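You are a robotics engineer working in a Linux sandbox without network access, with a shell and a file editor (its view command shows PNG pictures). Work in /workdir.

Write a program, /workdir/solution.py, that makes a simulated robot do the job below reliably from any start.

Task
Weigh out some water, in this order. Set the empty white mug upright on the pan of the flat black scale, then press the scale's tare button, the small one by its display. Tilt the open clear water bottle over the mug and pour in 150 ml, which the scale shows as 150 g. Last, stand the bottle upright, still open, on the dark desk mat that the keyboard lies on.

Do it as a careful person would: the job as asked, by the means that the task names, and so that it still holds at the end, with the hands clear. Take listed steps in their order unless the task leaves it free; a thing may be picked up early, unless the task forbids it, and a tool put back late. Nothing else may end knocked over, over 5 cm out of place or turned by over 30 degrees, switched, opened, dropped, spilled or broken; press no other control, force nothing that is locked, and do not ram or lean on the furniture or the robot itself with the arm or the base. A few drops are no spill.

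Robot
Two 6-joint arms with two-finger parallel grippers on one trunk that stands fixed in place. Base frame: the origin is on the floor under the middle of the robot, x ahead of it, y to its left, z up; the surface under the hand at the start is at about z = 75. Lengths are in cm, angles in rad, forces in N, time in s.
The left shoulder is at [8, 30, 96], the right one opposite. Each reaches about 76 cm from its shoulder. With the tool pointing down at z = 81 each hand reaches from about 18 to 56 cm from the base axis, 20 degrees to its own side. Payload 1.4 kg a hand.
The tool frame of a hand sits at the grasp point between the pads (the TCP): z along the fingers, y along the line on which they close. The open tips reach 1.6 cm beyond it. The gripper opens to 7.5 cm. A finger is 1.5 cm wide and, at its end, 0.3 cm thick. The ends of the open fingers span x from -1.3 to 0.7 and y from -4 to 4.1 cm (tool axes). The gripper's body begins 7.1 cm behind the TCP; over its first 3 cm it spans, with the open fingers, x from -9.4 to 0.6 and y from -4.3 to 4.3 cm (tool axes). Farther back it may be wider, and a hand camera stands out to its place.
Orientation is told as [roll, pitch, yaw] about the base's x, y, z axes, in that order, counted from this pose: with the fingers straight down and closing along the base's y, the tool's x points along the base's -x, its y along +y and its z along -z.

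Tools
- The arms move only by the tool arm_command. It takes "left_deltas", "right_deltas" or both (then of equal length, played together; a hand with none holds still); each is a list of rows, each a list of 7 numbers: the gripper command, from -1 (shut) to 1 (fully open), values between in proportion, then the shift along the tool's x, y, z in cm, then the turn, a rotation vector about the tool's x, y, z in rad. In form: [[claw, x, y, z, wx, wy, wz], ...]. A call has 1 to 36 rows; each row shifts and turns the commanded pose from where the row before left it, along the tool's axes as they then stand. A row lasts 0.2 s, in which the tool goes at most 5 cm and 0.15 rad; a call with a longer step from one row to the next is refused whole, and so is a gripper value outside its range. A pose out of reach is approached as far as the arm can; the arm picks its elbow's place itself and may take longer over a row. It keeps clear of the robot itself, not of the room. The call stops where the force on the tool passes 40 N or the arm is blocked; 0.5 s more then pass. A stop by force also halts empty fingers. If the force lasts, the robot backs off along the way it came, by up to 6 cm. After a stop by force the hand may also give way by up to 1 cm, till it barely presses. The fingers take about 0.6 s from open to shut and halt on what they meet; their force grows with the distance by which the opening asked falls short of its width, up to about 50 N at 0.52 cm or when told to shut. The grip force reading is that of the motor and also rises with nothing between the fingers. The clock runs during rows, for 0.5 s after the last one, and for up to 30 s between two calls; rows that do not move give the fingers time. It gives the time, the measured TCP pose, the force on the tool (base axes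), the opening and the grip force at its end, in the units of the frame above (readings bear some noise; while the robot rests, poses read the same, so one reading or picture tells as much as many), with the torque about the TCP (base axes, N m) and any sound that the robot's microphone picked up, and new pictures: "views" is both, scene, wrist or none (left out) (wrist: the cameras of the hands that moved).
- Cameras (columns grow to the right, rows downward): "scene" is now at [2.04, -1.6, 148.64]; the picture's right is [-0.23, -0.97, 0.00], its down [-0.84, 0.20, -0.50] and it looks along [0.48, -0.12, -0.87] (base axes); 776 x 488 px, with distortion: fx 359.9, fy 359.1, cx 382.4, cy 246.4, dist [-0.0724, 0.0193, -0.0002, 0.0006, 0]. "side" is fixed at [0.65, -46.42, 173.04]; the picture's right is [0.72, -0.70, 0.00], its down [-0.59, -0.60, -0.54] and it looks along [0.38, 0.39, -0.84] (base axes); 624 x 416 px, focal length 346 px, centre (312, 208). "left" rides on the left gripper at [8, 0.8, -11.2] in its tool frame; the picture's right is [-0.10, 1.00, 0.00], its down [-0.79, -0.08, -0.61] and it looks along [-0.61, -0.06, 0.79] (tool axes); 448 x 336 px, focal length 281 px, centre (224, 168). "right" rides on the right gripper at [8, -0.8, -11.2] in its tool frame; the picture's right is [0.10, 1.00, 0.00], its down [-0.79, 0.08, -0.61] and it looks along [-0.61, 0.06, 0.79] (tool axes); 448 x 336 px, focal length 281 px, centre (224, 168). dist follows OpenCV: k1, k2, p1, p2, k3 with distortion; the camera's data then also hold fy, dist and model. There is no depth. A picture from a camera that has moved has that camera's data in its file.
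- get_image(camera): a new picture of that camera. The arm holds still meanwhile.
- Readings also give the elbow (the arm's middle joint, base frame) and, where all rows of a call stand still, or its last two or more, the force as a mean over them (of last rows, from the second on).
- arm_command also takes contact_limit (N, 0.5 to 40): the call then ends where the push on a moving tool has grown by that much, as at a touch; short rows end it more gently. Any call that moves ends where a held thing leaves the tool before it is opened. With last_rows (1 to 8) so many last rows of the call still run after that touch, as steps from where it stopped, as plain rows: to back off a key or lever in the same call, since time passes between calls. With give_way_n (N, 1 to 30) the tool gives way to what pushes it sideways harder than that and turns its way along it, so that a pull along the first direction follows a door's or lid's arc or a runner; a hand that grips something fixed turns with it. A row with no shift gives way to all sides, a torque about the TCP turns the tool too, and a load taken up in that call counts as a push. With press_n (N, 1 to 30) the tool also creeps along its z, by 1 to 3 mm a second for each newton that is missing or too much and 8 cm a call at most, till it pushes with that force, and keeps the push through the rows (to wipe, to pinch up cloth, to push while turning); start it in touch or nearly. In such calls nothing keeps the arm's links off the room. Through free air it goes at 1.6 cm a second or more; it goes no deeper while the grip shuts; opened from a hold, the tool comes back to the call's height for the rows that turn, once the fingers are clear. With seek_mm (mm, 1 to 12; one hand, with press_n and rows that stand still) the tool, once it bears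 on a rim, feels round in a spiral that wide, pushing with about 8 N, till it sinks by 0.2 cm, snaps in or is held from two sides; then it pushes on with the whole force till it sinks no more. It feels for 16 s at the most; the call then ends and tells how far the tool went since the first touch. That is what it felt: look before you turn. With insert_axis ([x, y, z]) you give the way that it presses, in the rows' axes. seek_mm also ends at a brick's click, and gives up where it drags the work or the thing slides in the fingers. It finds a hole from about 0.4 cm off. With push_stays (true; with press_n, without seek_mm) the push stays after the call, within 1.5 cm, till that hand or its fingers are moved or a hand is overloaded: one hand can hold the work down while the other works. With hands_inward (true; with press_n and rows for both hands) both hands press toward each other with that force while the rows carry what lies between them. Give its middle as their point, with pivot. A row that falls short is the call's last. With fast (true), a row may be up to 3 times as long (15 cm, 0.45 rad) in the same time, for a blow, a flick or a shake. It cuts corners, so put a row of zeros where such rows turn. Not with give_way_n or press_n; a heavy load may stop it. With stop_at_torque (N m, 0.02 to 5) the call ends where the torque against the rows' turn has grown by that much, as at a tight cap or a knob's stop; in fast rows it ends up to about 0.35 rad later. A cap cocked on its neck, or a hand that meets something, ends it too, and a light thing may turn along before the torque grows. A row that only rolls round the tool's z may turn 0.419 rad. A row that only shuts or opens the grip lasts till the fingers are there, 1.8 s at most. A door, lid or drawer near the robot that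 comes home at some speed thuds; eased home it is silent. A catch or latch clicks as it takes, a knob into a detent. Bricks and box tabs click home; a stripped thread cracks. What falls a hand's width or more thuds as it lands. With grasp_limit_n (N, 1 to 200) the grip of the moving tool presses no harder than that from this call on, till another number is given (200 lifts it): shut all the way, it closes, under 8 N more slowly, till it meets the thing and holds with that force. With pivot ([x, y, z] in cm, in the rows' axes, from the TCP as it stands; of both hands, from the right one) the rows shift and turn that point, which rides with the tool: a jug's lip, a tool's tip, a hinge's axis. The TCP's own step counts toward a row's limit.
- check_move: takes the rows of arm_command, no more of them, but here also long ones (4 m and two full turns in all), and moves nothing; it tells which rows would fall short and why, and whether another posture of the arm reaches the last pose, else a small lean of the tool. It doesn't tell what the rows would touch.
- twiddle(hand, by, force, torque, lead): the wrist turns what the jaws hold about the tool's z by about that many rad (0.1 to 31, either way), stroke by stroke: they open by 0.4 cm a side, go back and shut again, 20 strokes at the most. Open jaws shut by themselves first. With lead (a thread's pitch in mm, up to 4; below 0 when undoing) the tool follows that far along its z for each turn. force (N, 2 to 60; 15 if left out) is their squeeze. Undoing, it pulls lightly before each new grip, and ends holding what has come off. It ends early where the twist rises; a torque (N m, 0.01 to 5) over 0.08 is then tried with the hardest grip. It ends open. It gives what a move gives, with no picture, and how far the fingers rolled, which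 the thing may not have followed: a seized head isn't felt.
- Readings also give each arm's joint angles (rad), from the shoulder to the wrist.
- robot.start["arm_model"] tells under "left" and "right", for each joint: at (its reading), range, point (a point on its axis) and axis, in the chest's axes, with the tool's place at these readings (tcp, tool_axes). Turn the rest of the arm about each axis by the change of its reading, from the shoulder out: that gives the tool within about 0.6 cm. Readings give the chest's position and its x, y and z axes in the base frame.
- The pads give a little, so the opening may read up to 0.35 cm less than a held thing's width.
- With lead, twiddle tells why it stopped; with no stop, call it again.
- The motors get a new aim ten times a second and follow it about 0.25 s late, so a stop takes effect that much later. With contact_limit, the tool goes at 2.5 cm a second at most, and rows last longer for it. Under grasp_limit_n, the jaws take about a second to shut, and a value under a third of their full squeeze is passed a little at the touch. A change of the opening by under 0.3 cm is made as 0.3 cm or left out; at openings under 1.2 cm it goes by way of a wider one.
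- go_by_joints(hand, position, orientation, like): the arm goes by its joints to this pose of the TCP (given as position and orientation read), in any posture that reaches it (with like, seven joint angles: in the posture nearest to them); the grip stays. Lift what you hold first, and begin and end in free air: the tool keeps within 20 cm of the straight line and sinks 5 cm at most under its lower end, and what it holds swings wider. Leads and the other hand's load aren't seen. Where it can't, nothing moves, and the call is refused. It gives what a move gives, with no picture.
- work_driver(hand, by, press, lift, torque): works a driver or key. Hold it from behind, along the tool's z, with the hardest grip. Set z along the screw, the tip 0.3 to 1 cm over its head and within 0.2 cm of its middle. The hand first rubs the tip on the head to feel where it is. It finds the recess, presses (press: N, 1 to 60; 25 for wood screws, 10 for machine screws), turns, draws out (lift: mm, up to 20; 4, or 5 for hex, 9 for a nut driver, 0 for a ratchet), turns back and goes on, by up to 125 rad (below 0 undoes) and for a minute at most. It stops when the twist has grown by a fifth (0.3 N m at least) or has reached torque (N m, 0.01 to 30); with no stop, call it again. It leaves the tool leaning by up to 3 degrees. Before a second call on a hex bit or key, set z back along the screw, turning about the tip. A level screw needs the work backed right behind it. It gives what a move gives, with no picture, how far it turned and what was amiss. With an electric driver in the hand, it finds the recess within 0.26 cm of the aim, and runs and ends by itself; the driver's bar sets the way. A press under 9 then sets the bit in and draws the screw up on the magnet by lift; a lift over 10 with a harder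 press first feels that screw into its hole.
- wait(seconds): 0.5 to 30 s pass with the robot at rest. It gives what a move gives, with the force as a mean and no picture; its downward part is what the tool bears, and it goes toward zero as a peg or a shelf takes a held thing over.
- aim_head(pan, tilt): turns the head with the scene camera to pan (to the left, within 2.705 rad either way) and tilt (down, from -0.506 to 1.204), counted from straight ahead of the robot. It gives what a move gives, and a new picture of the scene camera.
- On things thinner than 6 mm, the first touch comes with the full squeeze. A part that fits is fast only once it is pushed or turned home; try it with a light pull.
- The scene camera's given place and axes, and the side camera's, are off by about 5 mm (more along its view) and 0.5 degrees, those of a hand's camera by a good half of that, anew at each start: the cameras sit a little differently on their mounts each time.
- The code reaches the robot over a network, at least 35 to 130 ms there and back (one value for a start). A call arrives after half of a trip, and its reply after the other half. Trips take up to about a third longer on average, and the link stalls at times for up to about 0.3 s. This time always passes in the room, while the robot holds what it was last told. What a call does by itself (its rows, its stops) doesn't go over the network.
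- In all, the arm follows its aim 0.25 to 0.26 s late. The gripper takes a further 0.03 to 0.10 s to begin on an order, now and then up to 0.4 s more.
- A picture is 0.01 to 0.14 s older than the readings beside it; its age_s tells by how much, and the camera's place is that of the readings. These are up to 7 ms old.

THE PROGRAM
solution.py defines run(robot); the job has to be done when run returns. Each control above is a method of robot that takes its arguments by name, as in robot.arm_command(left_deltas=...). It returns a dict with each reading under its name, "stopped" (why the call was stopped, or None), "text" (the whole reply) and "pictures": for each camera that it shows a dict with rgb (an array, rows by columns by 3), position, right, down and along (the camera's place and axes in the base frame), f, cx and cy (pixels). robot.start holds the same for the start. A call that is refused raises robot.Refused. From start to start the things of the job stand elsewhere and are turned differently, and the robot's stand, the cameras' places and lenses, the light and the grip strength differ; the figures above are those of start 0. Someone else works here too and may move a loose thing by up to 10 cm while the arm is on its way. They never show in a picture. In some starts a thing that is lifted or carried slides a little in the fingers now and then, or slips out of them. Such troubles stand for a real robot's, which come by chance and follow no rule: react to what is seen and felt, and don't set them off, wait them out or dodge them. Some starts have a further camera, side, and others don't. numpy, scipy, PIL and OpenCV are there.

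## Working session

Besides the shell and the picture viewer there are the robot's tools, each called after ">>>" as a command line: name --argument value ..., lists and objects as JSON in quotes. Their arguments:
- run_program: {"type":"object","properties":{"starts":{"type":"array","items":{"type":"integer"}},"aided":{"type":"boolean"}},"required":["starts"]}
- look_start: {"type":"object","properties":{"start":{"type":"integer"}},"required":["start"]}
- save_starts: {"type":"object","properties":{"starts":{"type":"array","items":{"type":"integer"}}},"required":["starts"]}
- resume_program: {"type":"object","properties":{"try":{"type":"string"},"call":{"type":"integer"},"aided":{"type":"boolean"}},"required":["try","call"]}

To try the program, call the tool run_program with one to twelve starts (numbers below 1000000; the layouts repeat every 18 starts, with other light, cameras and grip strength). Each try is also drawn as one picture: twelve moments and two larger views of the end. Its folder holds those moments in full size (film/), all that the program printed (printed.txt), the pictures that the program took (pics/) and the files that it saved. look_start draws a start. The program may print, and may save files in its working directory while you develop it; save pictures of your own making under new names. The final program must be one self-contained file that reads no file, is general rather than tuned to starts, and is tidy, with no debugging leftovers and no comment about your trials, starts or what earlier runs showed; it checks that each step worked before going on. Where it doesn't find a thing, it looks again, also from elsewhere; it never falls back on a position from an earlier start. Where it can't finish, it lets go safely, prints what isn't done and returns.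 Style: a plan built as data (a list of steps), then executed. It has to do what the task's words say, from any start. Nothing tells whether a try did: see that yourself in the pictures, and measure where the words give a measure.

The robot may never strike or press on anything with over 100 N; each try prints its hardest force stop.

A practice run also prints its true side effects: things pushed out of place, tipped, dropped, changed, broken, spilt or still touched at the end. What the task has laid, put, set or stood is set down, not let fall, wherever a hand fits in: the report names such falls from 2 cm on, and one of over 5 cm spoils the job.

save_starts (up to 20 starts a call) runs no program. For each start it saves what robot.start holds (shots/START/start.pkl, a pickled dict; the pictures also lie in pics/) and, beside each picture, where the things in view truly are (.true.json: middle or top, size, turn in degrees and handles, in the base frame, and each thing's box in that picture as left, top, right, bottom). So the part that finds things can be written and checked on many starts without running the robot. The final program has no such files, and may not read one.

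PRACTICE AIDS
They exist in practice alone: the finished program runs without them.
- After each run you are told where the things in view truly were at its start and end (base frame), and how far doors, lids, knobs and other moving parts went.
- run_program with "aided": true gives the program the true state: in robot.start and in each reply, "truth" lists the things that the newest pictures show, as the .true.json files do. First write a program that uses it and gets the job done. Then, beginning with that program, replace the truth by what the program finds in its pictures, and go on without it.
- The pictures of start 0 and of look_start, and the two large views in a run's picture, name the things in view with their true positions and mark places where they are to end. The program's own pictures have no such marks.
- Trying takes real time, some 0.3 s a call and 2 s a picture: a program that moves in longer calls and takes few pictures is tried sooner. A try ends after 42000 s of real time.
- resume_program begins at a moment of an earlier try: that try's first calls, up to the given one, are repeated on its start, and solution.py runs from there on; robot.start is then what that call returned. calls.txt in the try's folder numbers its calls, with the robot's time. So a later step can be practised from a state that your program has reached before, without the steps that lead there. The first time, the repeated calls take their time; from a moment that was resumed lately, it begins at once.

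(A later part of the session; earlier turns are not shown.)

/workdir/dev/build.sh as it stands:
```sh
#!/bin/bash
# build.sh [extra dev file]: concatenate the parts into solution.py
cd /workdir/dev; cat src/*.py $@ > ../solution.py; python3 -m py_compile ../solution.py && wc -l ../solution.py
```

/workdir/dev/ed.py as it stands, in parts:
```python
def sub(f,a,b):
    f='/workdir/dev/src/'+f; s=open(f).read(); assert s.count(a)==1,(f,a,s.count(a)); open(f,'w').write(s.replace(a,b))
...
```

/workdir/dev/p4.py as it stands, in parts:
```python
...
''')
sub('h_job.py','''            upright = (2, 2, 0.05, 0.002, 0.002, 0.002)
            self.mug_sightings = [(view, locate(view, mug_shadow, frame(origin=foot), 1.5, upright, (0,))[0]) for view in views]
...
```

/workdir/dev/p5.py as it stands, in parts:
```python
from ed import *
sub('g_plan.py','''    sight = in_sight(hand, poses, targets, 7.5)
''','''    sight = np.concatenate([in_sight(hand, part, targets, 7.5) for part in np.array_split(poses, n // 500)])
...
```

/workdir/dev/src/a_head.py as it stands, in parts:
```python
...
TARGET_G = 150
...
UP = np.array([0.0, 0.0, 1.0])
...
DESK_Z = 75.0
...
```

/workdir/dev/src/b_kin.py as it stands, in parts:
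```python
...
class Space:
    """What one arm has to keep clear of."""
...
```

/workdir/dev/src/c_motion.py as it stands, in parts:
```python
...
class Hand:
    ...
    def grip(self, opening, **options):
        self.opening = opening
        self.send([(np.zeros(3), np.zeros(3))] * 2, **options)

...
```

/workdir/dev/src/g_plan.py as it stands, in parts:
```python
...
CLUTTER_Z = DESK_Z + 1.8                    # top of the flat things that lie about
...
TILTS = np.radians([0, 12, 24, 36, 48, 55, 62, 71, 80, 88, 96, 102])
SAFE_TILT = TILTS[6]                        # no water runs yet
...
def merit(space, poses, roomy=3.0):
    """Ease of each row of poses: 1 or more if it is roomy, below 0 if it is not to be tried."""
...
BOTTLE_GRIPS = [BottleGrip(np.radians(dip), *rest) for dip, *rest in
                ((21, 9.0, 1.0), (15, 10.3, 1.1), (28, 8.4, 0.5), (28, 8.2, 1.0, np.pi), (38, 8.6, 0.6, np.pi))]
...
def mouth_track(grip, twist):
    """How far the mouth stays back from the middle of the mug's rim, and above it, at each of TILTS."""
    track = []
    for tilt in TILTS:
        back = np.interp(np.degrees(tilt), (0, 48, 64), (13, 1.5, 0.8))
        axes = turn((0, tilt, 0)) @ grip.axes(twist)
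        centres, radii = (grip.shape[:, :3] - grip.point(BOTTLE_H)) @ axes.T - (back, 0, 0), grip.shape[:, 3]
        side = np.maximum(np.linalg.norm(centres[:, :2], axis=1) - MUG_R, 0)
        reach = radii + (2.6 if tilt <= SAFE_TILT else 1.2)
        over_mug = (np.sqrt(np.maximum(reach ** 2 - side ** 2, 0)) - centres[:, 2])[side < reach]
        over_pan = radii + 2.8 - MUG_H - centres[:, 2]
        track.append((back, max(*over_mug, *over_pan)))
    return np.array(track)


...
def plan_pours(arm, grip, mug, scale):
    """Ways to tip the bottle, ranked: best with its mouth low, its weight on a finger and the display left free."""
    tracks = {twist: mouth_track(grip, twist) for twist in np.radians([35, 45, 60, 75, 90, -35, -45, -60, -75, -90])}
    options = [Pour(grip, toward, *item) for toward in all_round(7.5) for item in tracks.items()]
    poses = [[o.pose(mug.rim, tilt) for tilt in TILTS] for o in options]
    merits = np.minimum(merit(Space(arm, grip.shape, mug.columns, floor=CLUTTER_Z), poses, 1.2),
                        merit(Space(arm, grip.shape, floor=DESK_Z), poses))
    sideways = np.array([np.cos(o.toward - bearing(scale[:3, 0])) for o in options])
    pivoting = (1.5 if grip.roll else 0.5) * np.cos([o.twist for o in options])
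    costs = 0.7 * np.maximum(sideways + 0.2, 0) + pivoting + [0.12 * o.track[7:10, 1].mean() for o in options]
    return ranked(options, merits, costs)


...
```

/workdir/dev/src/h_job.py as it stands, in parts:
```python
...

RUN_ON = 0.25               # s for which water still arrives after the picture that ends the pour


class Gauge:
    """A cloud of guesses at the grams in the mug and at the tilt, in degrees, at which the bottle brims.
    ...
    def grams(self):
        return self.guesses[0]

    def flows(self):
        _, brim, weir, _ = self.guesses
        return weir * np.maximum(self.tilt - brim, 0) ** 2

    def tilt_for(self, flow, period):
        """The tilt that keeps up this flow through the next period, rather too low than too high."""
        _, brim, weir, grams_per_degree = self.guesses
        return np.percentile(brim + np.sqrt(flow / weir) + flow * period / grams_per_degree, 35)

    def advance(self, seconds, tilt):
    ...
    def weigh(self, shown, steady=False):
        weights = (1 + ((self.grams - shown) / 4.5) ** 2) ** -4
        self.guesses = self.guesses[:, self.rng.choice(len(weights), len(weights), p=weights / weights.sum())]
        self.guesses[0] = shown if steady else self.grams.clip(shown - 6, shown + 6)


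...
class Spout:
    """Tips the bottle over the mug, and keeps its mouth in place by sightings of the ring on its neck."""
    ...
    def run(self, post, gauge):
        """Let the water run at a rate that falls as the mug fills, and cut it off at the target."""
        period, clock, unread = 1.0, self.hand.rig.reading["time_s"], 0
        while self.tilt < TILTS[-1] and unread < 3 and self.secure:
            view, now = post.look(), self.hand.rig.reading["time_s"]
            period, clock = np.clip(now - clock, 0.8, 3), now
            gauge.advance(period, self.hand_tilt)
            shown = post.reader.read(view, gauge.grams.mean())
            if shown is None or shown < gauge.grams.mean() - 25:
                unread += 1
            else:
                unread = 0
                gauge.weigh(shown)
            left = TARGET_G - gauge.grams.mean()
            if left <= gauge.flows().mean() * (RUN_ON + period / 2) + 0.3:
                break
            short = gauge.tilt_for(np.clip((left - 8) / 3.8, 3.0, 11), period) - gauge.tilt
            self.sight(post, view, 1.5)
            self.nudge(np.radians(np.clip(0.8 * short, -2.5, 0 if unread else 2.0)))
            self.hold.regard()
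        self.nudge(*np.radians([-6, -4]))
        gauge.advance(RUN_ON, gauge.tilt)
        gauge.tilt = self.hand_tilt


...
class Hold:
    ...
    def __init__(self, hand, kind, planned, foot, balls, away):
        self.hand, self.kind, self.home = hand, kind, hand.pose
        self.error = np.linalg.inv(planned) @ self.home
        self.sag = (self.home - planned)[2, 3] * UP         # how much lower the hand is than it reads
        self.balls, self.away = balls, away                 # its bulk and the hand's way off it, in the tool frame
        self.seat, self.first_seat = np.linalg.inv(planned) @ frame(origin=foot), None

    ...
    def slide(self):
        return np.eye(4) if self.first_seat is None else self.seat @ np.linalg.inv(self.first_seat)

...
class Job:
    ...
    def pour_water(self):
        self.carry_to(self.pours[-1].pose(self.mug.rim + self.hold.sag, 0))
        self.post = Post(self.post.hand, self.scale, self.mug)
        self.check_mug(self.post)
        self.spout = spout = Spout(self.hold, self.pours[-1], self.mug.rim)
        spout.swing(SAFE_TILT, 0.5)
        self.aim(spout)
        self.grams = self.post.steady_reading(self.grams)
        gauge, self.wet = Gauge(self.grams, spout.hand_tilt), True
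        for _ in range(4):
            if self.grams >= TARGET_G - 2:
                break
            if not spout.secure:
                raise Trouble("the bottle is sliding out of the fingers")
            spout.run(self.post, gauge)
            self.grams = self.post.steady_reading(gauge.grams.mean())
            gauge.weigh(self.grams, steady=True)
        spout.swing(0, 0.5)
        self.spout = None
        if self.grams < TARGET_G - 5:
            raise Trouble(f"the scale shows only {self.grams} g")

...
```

```bash
cd /workdir/dev; cat > t43.py <<'EOF'
# pour endings against a model with stick-slip, lag and noise
from lib import *
class Sim:
    def __init__(s,seed,onset,k,slide):
        s.r=np.random.default_rng(seed); s.m=0; s.cmd=s.meas=62.; s.onset=onset; s.k=k; s.t=0; s.lag=s.r.uniform(.05,.25); s.q=0; s.hist=[(0,0,0)]; s.back=0; s.slide=slide; s.ds=0; s.maxq=0; s.thin=0
        s.hand=s.rig=s.reader=s.hold=s; s.reading={'time_s':0}; s.tilt=np.radians(62); s.secure=True
    hand_tilt=property(lambda s:s.meas)
    def regard(s): s.tick(s.lag)
    def brim(s):
        b=s.onset; left=s.m
        while left>0: G=np.interp(b,(60,70,80,90,100),(7,13,20,20,12)); d=min(left,5); b+=d/G; left-=d
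        return b
    def tick(s,dt):
        for _ in range(max(1,int(round(dt/.05)))):
            s.q=s.k*max(s.meas+s.back+s.ds-s.brim(),0)**2; s.m+=s.q*.05; s.t+=.05; s.hist.append((s.t,s.m,s.q)); s.maxq=max(s.maxq,s.q); s.thin+=s.q*.05*(s.q<4.5)
            if s.slide and s.m>s.slide[0]: s.ds=s.slide[1]
    def nudge(s,*steps):
        s.tick(.05+s.lag/2); s.tick(.2)
        for a in steps:
            s.cmd+=np.degrees(a); s.tilt+=a; e=s.cmd-s.meas; band=.6+s.r.uniform(-.3,.3)*(a!=0); goal=s.meas+np.sign(e)*max(abs(e)-band,0)*(a!=0); m0=s.meas
            if goal!=m0: s.back=-.2*np.sign(e)+s.r.normal(0,.05)
            for f in (.25,.5,.75,1): s.meas=m0+f*(goal-m0); s.tick(.05)
        s.tick(.3); s.reading['time_s']=s.t; s.tick(s.lag/2)
    def look(s):
        s.tick(s.lag); t,m,q=s.hist[max(-len(s.hist),-3-int(s.r.integers(3)))]; return int(round(m+IMP*q+s.r.normal(0,1.3)*(q>.7)))
    def read(s,v,e): return v
    def sight(s,*a): s.tick(.05)
def new(least,runon,taper):
  def run(self, post, gauge):
        period, clock, unread, linger = 1.0, self.hand.rig.reading["time_s"], 0, 0
        while self.tilt < TILTS[-1] and unread < 3 and self.secure:
            view, now = post.look(), self.hand.rig.reading["time_s"]
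            period, clock = np.clip(now - clock, 0.8, 3), now
            gauge.advance(period, self.hand_tilt)
            gauge.weigh(view)
            left, flow = TARGET_G - gauge.grams.mean(), gauge.flows().mean()
            if left <= flow * (runon + period):
                linger = max(left - flow * runon, 0) / (flow + 1e-6)
                break
            short = gauge.tilt_for(np.clip((left - 8) / taper, least, 11), period) - gauge.tilt
            self.sight(post, view, 1.5)
            self.nudge(np.radians(np.clip(0.8 * short, -2.5, 0 if unread else 2.0)))
            self.hold.regard()
        self.nudge(*np.zeros(round(linger / 0.2)), *np.radians([-6, -4]))
        gauge.advance(linger + runon, gauge.tilt)
        gauge.tilt = self.hand_tilt
  return run
def trial(seed,run,ok,slide=False):
    r=np.random.default_rng(seed+999); s=Sim(seed,r.uniform(70,84),r.uniform(1.3,2.6),(r.uniform(10,130),r.uniform(-3,3)) if slide else None); g=Gauge(0,62,2500); grams=0; n=0
    for _ in range(4):
        if grams>=ok: break
        run(s,s,g); s.tick(2); s.reading['time_s']=s.t; grams=round(s.m); g.weigh(grams,True); n+=1
    return s.m,n,s.t,s.maxq,s.thin
if __name__=='__main__':
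  for IMP in (.45,.6):
    for name,run,ok in [('now',Spout.run,148)]+[(a,new(*a),ok) for a,ok in (((5,.1,3.8),147),((6.5,.1,3.8),147),((6.5,0,3.8),147),((8,0,3.8),147))]:
        R=np.array([trial(k,run,ok) for k in range(70)]); print(IMP,name,'final',np.percentile(R[:,0],(0,5,50,95,100)),'rounds',np.bincount(R[:,1].astype(int)),'t %.0f'%R[:,2].mean(),'maxq',np.percentile(R[:,3],(50,100)),'thin g',np.percentile(R[:,4],(50,90)),flush=True)
EOF
time python3 t43.py
```

```text
0.45 now final [147.65 147.94 150.03 152.7  155.66] rounds [ 0 68  2] t 33 maxq [18.69 29.54] thin g [17.85 23.62]
0.45 (5, 0.1, 3.8) final [146.8  147.59 149.94 152.5  155.01] rounds [ 0 70] t 31 maxq [18.69 29.54] thin g [ 8.37 11.58]
0.45 (6.5, 0.1, 3.8) final [147.53 147.75 149.61 152.89 156.98] rounds [ 0 69  1] t 30 maxq [18.69 29.54] thin g [2.62 5.1 ]
0.45 (6.5, 0, 3.8) final [147.53 148.37 150.04 152.89 156.98] rounds [ 0 69  1] t 30 maxq [18.69 29.54] thin g [2.77 5.09]
0.45 (8, 0, 3.8) final [147.52 147.89 149.99 154.29 158.53] rounds [ 0 68  2] t 29 maxq [18.69 29.54] thin g [2.01 4.02]
0.6 now final [147.69 147.97 149.72 152.39 154.14] rounds [ 0 60 10] t 34 maxq [18.52 29.54] thin g [19.77 23.47]
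0.6 (5, 0.1, 3.8) final [146.59 147.47 149.34 152.12 155.16] rounds [ 0 66  4] t 31 maxq [18.52 29.54] thin g [ 8.25 12.33]
0.6 (6.5, 0.1, 3.8) final [146.56 146.88 148.96 153.45 156.11] rounds [ 0 67  3] t 30 maxq [18.52 29.54] thin g [2.79 5.88]
0.6 (6.5, 0, 3.8) final [146.8  147.36 149.18 154.19 156.11] rounds [ 0 69  1] t 30 maxq [18.52 29.54] thin g [2.72 5.11]
0.6 (8, 0, 3.8) final [146.77 147.12 149.26 152.35 153.54] rounds [ 0 66  4] t 30 maxq [18.52 29.54] thin g [2.08 3.96]
real	0m27.070s
user	0m27.130s
sys	0m0.055s
```

```bash
cd /workdir/dev; cp -r src src_v2; cat > /tmp/e.py <<'EOF'
import sys; sys.path.insert(0,'/workdir/dev')
from ed import *
sub('g_plan.py','''    track = []
    for tilt in TILTS:
        back = np.interp(np.degrees(tilt), (0, 48, 64), (13, 1.5, 0.8))
        axes =''','''    def above(tilt, back):
        axes =''')
sub('g_plan.py','''(2.6 if tilt <= SAFE_TILT else 1.2)''','''(2.8 if tilt <= SAFE_TILT else 1.2)''')
sub('g_plan.py','''        track.append((back, max(*over_mug, *over_pan)))
    return np.array(track)
''','''        return max(*over_mug, *over_pan)

    throw = 0.75 * np.sqrt(above(TILTS[8], 1.5) - 1.1)          # how far the stream carries as it falls to the rim
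    backs = np.interp(np.degrees(TILTS), (0, 48, 64), (13, throw + 0.7, throw))
    return np.array([(back, above(tilt, back)) for tilt, back in zip(TILTS, backs)])
''')
sub('g_plan.py','''    merits = np.minimum(merit(Space(arm, grip.shape, mug.columns, floor=CLUTTER_Z), poses, 1.2),
                        merit(Space(arm, grip.shape, floor=DESK_Z), poses))
''','''    body, handle = mug.columns
    merits = np.minimum(merit(Space(arm, grip.shape, [body], floor=CLUTTER_Z), poses, 1.2),
                        merit(Space(arm, grip.shape, [handle], floor=DESK_Z), poses))
''')
sub('h_job.py','''RUN_ON = 0.25               # s for which water still arrives after the picture that ends the pour
''','''FLOWS = 6.5, 11.0           # g a second, at the end and at the most; a thinner stream breaks up into spray
ROW_S = 0.2
''')
sub('h_job.py','''        period, clock, unread = 1.0, self.hand.rig.reading["time_s"], 0
''','''        clock, unread, last_rows = self.hand.rig.reading["time_s"], 0, 0
''')
sub('h_job.py','''            left = TARGET_G - gauge.grams.mean()
            if left <= gauge.flows().mean() * (RUN_ON + period / 2) + 0.3:
                break
            short = gauge.tilt_for(np.clip((left - 8) / 3.8, 3.0, 11), period) - gauge.tilt
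''','''            left, flow = TARGET_G - gauge.grams.mean(), gauge.flows().mean()
            if left <= flow * period:
                last_rows = round(left / flow / ROW_S) if left > 0 else 0
                break
            short = gauge.tilt_for(np.interp(left, (33, 50), FLOWS), period) - gauge.tilt
''')
sub('h_job.py','''        self.nudge(*np.radians([-6, -4]))
        gauge.advance(RUN_ON, gauge.tilt)
''','''        self.nudge(*np.radians([0] * last_rows + [-6, -4]))
        gauge.advance(last_rows * ROW_S, gauge.tilt)
''')
sub('h_job.py','if self.grams >= TARGET_G - 2:','if self.grams >= TARGET_G - 3:')
sub('h_job.py','''        self.sag = (self.home - planned)[2, 3] * UP         # how much lower the hand is than it reads
''','''        self.sag = ((self.home - planned)[2, 3] + 0.6) * UP         # how much lower the laden hand is than it reads
''')
EOF
cat ed.py; python3 /tmp/e.py; ./build.sh; sed -n '/^def mouth_track/,/^@data/p' src/g_plan.py; python3 - <<'EOF'
from lib import *
for g in (0,1,3):
  for tw in (35,45,60,75,90):
    t=mouth_track(BOTTLE_GRIPS[g],np.radians(tw)); print(g,tw,t[6:10].ravel())
EOF
sed -n '60,90p' mock3.py
```

```text
def sub(f,a,b):
    f='/workdir/dev/src/'+f; s=open(f).read(); assert s.count(a)==1,(f,a,s.count(a)); open(f,'w').write(s.replace(a,b))
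def cut(f,a,b,new):
    "replace from a up to (not including) b"
    f='/workdir/dev/src/'+f; s=open(f).read(); assert s.count(a)==1,(f,a,s.count(a)); i=s.index(a); j=s.index(b,i+1); open(f,'w').write(s[:i]+new+s[j:])
1992 ../solution.py
def mouth_track(grip, twist):
    """How far the mouth stays back from the middle of the mug's rim, and above it, at each of TILTS."""
    def above(tilt, back):
        axes = turn((0, tilt, 0)) @ grip.axes(twist)
        centres, radii = (grip.shape[:, :3] - grip.point(BOTTLE_H)) @ axes.T - (back, 0, 0), grip.shape[:, 3]
        side = np.maximum(np.linalg.norm(centres[:, :2], axis=1) - MUG_R, 0)
        reach = radii + (2.8 if tilt <= SAFE_TILT else 1.2)
        over_mug = (np.sqrt(np.maximum(reach ** 2 - side ** 2, 0)) - centres[:, 2])[side < reach]
        over_pan = radii + 2.8 - MUG_H - centres[:, 2]
        return max(*over_mug, *over_pan)

    throw = 0.75 * np.sqrt(above(TILTS[8], 1.5) - 1.1)          # how far the stream carries as it falls to the rim
    backs = np.interp(np.degrees(TILTS), (0, 48, 64), (13, throw + 0.7, throw))
    return np.array([(back, above(tilt, back)) for tilt, back in zip(TILTS, backs)])


@dataclass
0 35 [1.3  7.98 1.21 4.71 1.21 3.91 1.21 3.23]
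0 45 [1.38 7.89 1.29 4.67 1.29 4.17 1.29 3.77]
0 60 [1.65 8.57 1.56 5.75 1.56 5.43 1.56 5.03]
0 75 [1.82 9.3  1.73 6.84 1.73 6.42 1.73 6.08]
0 90 [1.91 9.97 1.82 7.57 1.82 7.   1.82 6.76]
1 35 [1.3  7.98 1.21 4.71 1.21 3.91 1.21 3.23]
1 45 [1.3  7.98 1.21 4.71 1.21 3.91 1.21 3.23]
1 60 [1.51 8.65 1.43 5.6  1.43 4.75 1.43 4.53]
1 75 [1.76 9.37 1.67 6.66 1.67 5.98 1.67 5.83]
1 90 [1.9  9.85 1.81 7.37 1.81 6.82 1.81 6.74]
3 35 [1.3  7.98 1.21 4.71 1.21 3.91 1.21 3.23]
3 45 [1.3  7.98 1.21 4.71 1.21 3.91 1.21 3.23]
3 60 [1.3  7.98 1.21 4.71 1.21 3.91 1.21 3.23]
3 75 [1.3  7.98 1.21 4.71 1.21 3.91 1.21 3.23]
3 90 [1.3  7.98 1.21 4.71 1.21 3.91 1.21 3.23]
        _st(self)
    m.PLAN[7].action=st
for n in range(int(sys.argv[1]),int(sys.argv[2])):
    s,*lay,r=layout(n,mode); G.update(lay=lay,r=r,m=0,job=None,notes=set(),seen={},slipped=0); rob=M(s); t=time.process_time(); out=io.StringIO()
    with contextlib.redirect_stdout(out):
        try: m.run(rob)
        except Exception: print('CRASH',traceback.format_exc()[-500:])
    L=out.getvalue().strip().split('\n'); j=G['job']; p=j.pours[-1] if j.pours else None
    print(n,'s',s,'mug',lay[1].foot[:2].round(),'bot',lay[2][:2].round(),p and f'{j.pourer.name[0]} g{m.BOTTLE_GRIPS.index(p.grip)} tow {np.degrees(m.wrap(p.toward-m.bearing(lay[0][:3,0]))):.0f} tw {np.degrees(p.twist):.0f} posts {len(j.posts)}','cpu',round(time.process_time()-t),*G['notes'],'OK' if L[-1].startswith('Done') else 'FAIL',*[l[9:110] for l in dict.fromkeys(L[:-1])],flush=True)
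```

```bash
cd /workdir/dev; export OMP_NUM_THREADS=1 OPENBLAS_NUM_THREADS=1; (python3 mock3.py 0 22 n; python3 mock3.py 100 112 t) > /tmp/m_a.txt 2>&1 & (python3 mock3.py 30 52 w; python3 mock3.py 200 212 tw) > /tmp/m_b.txt 2>&1; wait; cat /tmp/m_a.txt /tmp/m_b.txt | cut -c1-230
```

```text
0 s 8 mug [ 36. -34.] bot [42. 28.] l g0 tow -105 tw 45 posts 428 cpu 11 OK
1 s 13 mug [ 38. -25.] bot [34. 14.] l g0 tow -105 tw 45 posts 376 cpu 11 OK
2 s 1 mug [ 47. -33.] bot [38. 24.] l g0 tow -172 tw 90 posts 1094 cpu 10 OK
3 s 10 mug [50. 12.] bot [24. 37.] l g3 tow -143 tw 60 posts 899 cpu 10 OK
4 s 15 mug [ 59. -43.] bot [49.  8.] l g0 tow -90 tw 60 posts 138 cpu 22 OK
5 s 0 mug [ 48. -40.] bot [35.  9.] l g0 tow -135 tw 90 posts 877 cpu 12 OK
6 s 8 mug [ 41. -28.] bot [45. 23.] l g0 tow -105 tw 45 posts 428 cpu 11 OK
7 s 12 mug [ 57. -36.] bot [44. 22.] l g0 tow -128 tw 90 posts 897 cpu 11 OK
8 s 3 mug [ 50. -22.] bot [53. 19.] l g0 tow -135 tw 90 posts 868 cpu 11 OK
9 s 17 mug [ 49. -27.] bot [45. 23.] l g0 tow -158 tw 90 posts 1128 cpu 11 OK
10 s 4 mug [ 52. -37.] bot [42.  9.] l g0 tow -105 tw 45 posts 429 cpu 12 OK
11 s 10 mug [55. 13.] bot [18. 31.] None cpu 6 FAIL  bring a camera over the display: neither hand has room to take the bottle and pour.
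12 s 17 mug [ 43. -36.] bot [39. 11.] l g0 tow -112 tw 45 posts 515 cpu 11 OK
13 s 14 mug [ 57. -30.] bot [40. 28.] l g0 tow -120 tw 90 posts 767 cpu 9 OK
14 s 12 mug [ 56. -26.] bot [49. 16.] l g0 tow -105 tw 60 posts 485 cpu 9 OK
15 s 12 mug [ 51. -38.] bot [48.  9.] l g0 tow -120 tw 90 posts 782 cpu 10 OK
16 s 15 mug [ 47. -39.] bot [49.  2.] l g0 tow -135 tw 90 posts 951 cpu 10 OK
17 s 1 mug [ 44. -28.] bot [32. 19.] l g0 tow -105 tw 45 posts 417 cpu 10 OK
18 s 3 mug [ 50. -33.] bot [54. 22.] l g0 tow -120 tw 90 posts 721 cpu 10 OK
19 s 6 mug [ 50. -43.] bot [44. 14.] l g0 tow -120 tw 90 posts 715 cpu 11 OK
20 s 4 mug [ 43. -31.] bot [40.  8.] l g0 tow -150 tw 90 posts 1075 cpu 11 OK
21 s 6 mug [ 56. -43.] bot [49. 19.] l g0 tow -135 tw 90 posts 946 cpu 10 OK
100 s 10 mug [52.  8.] bot [17. 52.] l g3 tow -180 tw 75 posts 895 cpu 7 OK
101 s 10 mug [53.  8.] bot [17. 52.] l g3 tow -180 tw 75 posts 895 cpu 7 OK
102 s 10 mug [52. 10.] bot [18. 51.] l g3 tow -112 tw 35 posts 451 cpu 10 OK
103 s 10 mug [54.  9.] bot [18. 51.] l g3 tow 165 tw 75 posts 883 cpu 9 OK
104 s 10 mug [53.  9.] bot [17. 51.] l g3 tow -180 tw 75 posts 895 cpu 6 OK
105 s 10 mug [52.  9.] bot [18. 52.] l g3 tow -180 tw 75 posts 895 cpu 7 OK
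106 s 10 mug [53.  9.] bot [17. 51.] l g3 tow -180 tw 75 posts 895 cpu 7 OK
107 s 10 mug [54.  8.] bot [16. 52.] l g3 tow -165 tw 75 posts 915 cpu 7 OK
108 s 10 mug [54. 10.] bot [18. 51.] l g3 tow -180 tw 75 posts 895 cpu 6 OK
109 s 10 mug [53. 10.] bot [18. 50.] l g3 tow -128 tw 45 posts 750 cpu 8 OK
110 s 10 mug [53.  9.] bot [18. 52.] l g3 tow -180 tw 75 posts 895 cpu 7 OK
111 s 10 mug [53.  8.] bot [17. 51.] l g3 tow -112 tw 35 posts 451 cpu 9 OK
30 s 13 mug [ 34. -27.] bot [41. 22.] l g0 tow -105 tw 45 posts 376 cpu 11 OK
31 s 8 mug [ 45. -27.] bot [44. 14.] l g0 tow -128 tw 45 posts 740 cpu 11 OK
32 s 15 mug [ 51. -39.] bot [57. 22.] l g0 tow -135 tw 90 posts 951 cpu 8 OK
33 s 6 mug [ 63. -46.] bot [48.  8.] l g0 tow -105 tw 45 posts 433 cpu 10 OK
34 s 10 mug [63. 13.] bot [30. 42.] l g0 tow -120 tw 45 posts 718 cpu 8 OK
35 s 15 mug [ 55. -29.] bot [41. 19.] l g0 tow -135 tw 90 posts 951 cpu 10 OK
36 s 7 mug [ 46. -43.] bot [45. 11.] l g0 tow -142 tw 90 posts 982 cpu 11 OK
37 s 11 mug [ 45. -31.] bot [39. 10.] l g0 tow -142 tw 90 posts 979 cpu 12 OK
38 s 5 mug [ 57. -27.] bot [49. 13.] l g0 tow -120 tw 45 posts 713 cpu 11 OK
39 s 3 mug [ 48. -29.] bot [51. 30.] l g0 tow -128 tw 90 posts 811 cpu 9 OK
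40 s 0 mug [ 54. -43.] bot [39. 17.] l g0 tow -105 tw 45 posts 374 cpu 12 OK
41 s 15 mug [ 41. -35.] bot [52.  8.] l g0 tow -128 tw 90 posts 839 cpu 11 OK
42 s 12 mug [ 63. -36.] bot [40. 24.] l g0 tow -128 tw 90 posts 897 cpu 10 OK
43 s 6 mug [ 49. -36.] bot [48.  6.] l g0 tow -135 tw 90 posts 946 cpu 11 OK
44 s 10 mug [59. 11.] bot [28. 42.] l g2 tow -135 tw 60 posts 672 cpu 10 OK
45 s 13 mug [ 52. -32.] bot [37. 20.] l g0 tow -105 tw 45 posts 376 cpu 11 OK
46 s 3 mug [ 56. -21.] bot [55. 29.] l g0 tow -135 tw 90 posts 868 cpu 8 OK
47 s 9 mug [ 42. -32.] bot [46. 26.] l g0 tow -180 tw 90 posts 1020 cpu 10 OK
48 s 8 mug [ 43. -24.] bot [35. 21.] l g0 tow -180 tw 90 posts 1019 cpu 10 OK
49 s 15 mug [ 52. -44.] bot [51.  3.] l g0 tow -135 tw 90 posts 951 cpu 11 OK
50 s 13 mug [ 50. -21.] bot [33. 18.] l g0 tow -172 tw 90 posts 1123 cpu 12 OK
51 s 16 mug [ 56. -36.] bot [51. 16.] l g0 tow -120 tw 90 posts 738 cpu 10 OK
200 s 10 mug [53.  9.] bot [17. 44.] None cpu 6 FAIL  bring a camera over the display: neither hand has room to take the bottle and pour.
201 s 10 mug [59.  5.] bot [16. 50.] l g3 tow -143 tw 60 posts 899 cpu 8 OK
202 s 10 mug [54.  9.] bot [10. 52.] l g4 tow 165 tw 75 posts 875 cpu 9 OK
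203 s 10 mug [53.  8.] bot [ 8. 53.] None cpu 81 FAIL  bring a camera over the display: neither hand has room to take the bottle and pour.
204 s 10 mug [57. 13.] bot [17. 52.] l g3 tow -180 tw 75 posts 895 cpu 7 OK
205 s 10 mug [48.  7.] bot [18. 52.] l g3 tow -180 tw 75 posts 895 cpu 7 OK
206 s 10 mug [53.  9.] bot [21. 55.] l g0 tow -112 tw 60 posts 524 cpu 9 OK
207 s 10 mug [54.  8.] bot [24. 52.] l g0 tow -128 tw 45 posts 775 cpu 9 OK
208 s 10 mug [53.  8.] bot [21. 58.] l g0 tow -105 tw 35 posts 622 cpu 8 OK
209 s 10 mug [53.  8.] bot [15. 59.] l g0 tow -112 tw 45 posts 651 cpu 9 OK
210 s 10 mug [57. 14.] bot [17. 52.] l g3 tow -172 tw 75 posts 904 cpu 7 OK
211 s 10 mug [52.  8.] bot [ 6. 52.] None cpu 85 FAIL  bring a camera over the display: neither hand has room to take the bottle and pour.
```

```bash
cd /workdir/dev; ./build.sh devtools.py; df -h /workdir | tail -1
```

```text
2056 ../solution.py
/dev/vda        252G  6.0G   76G   8% /
```

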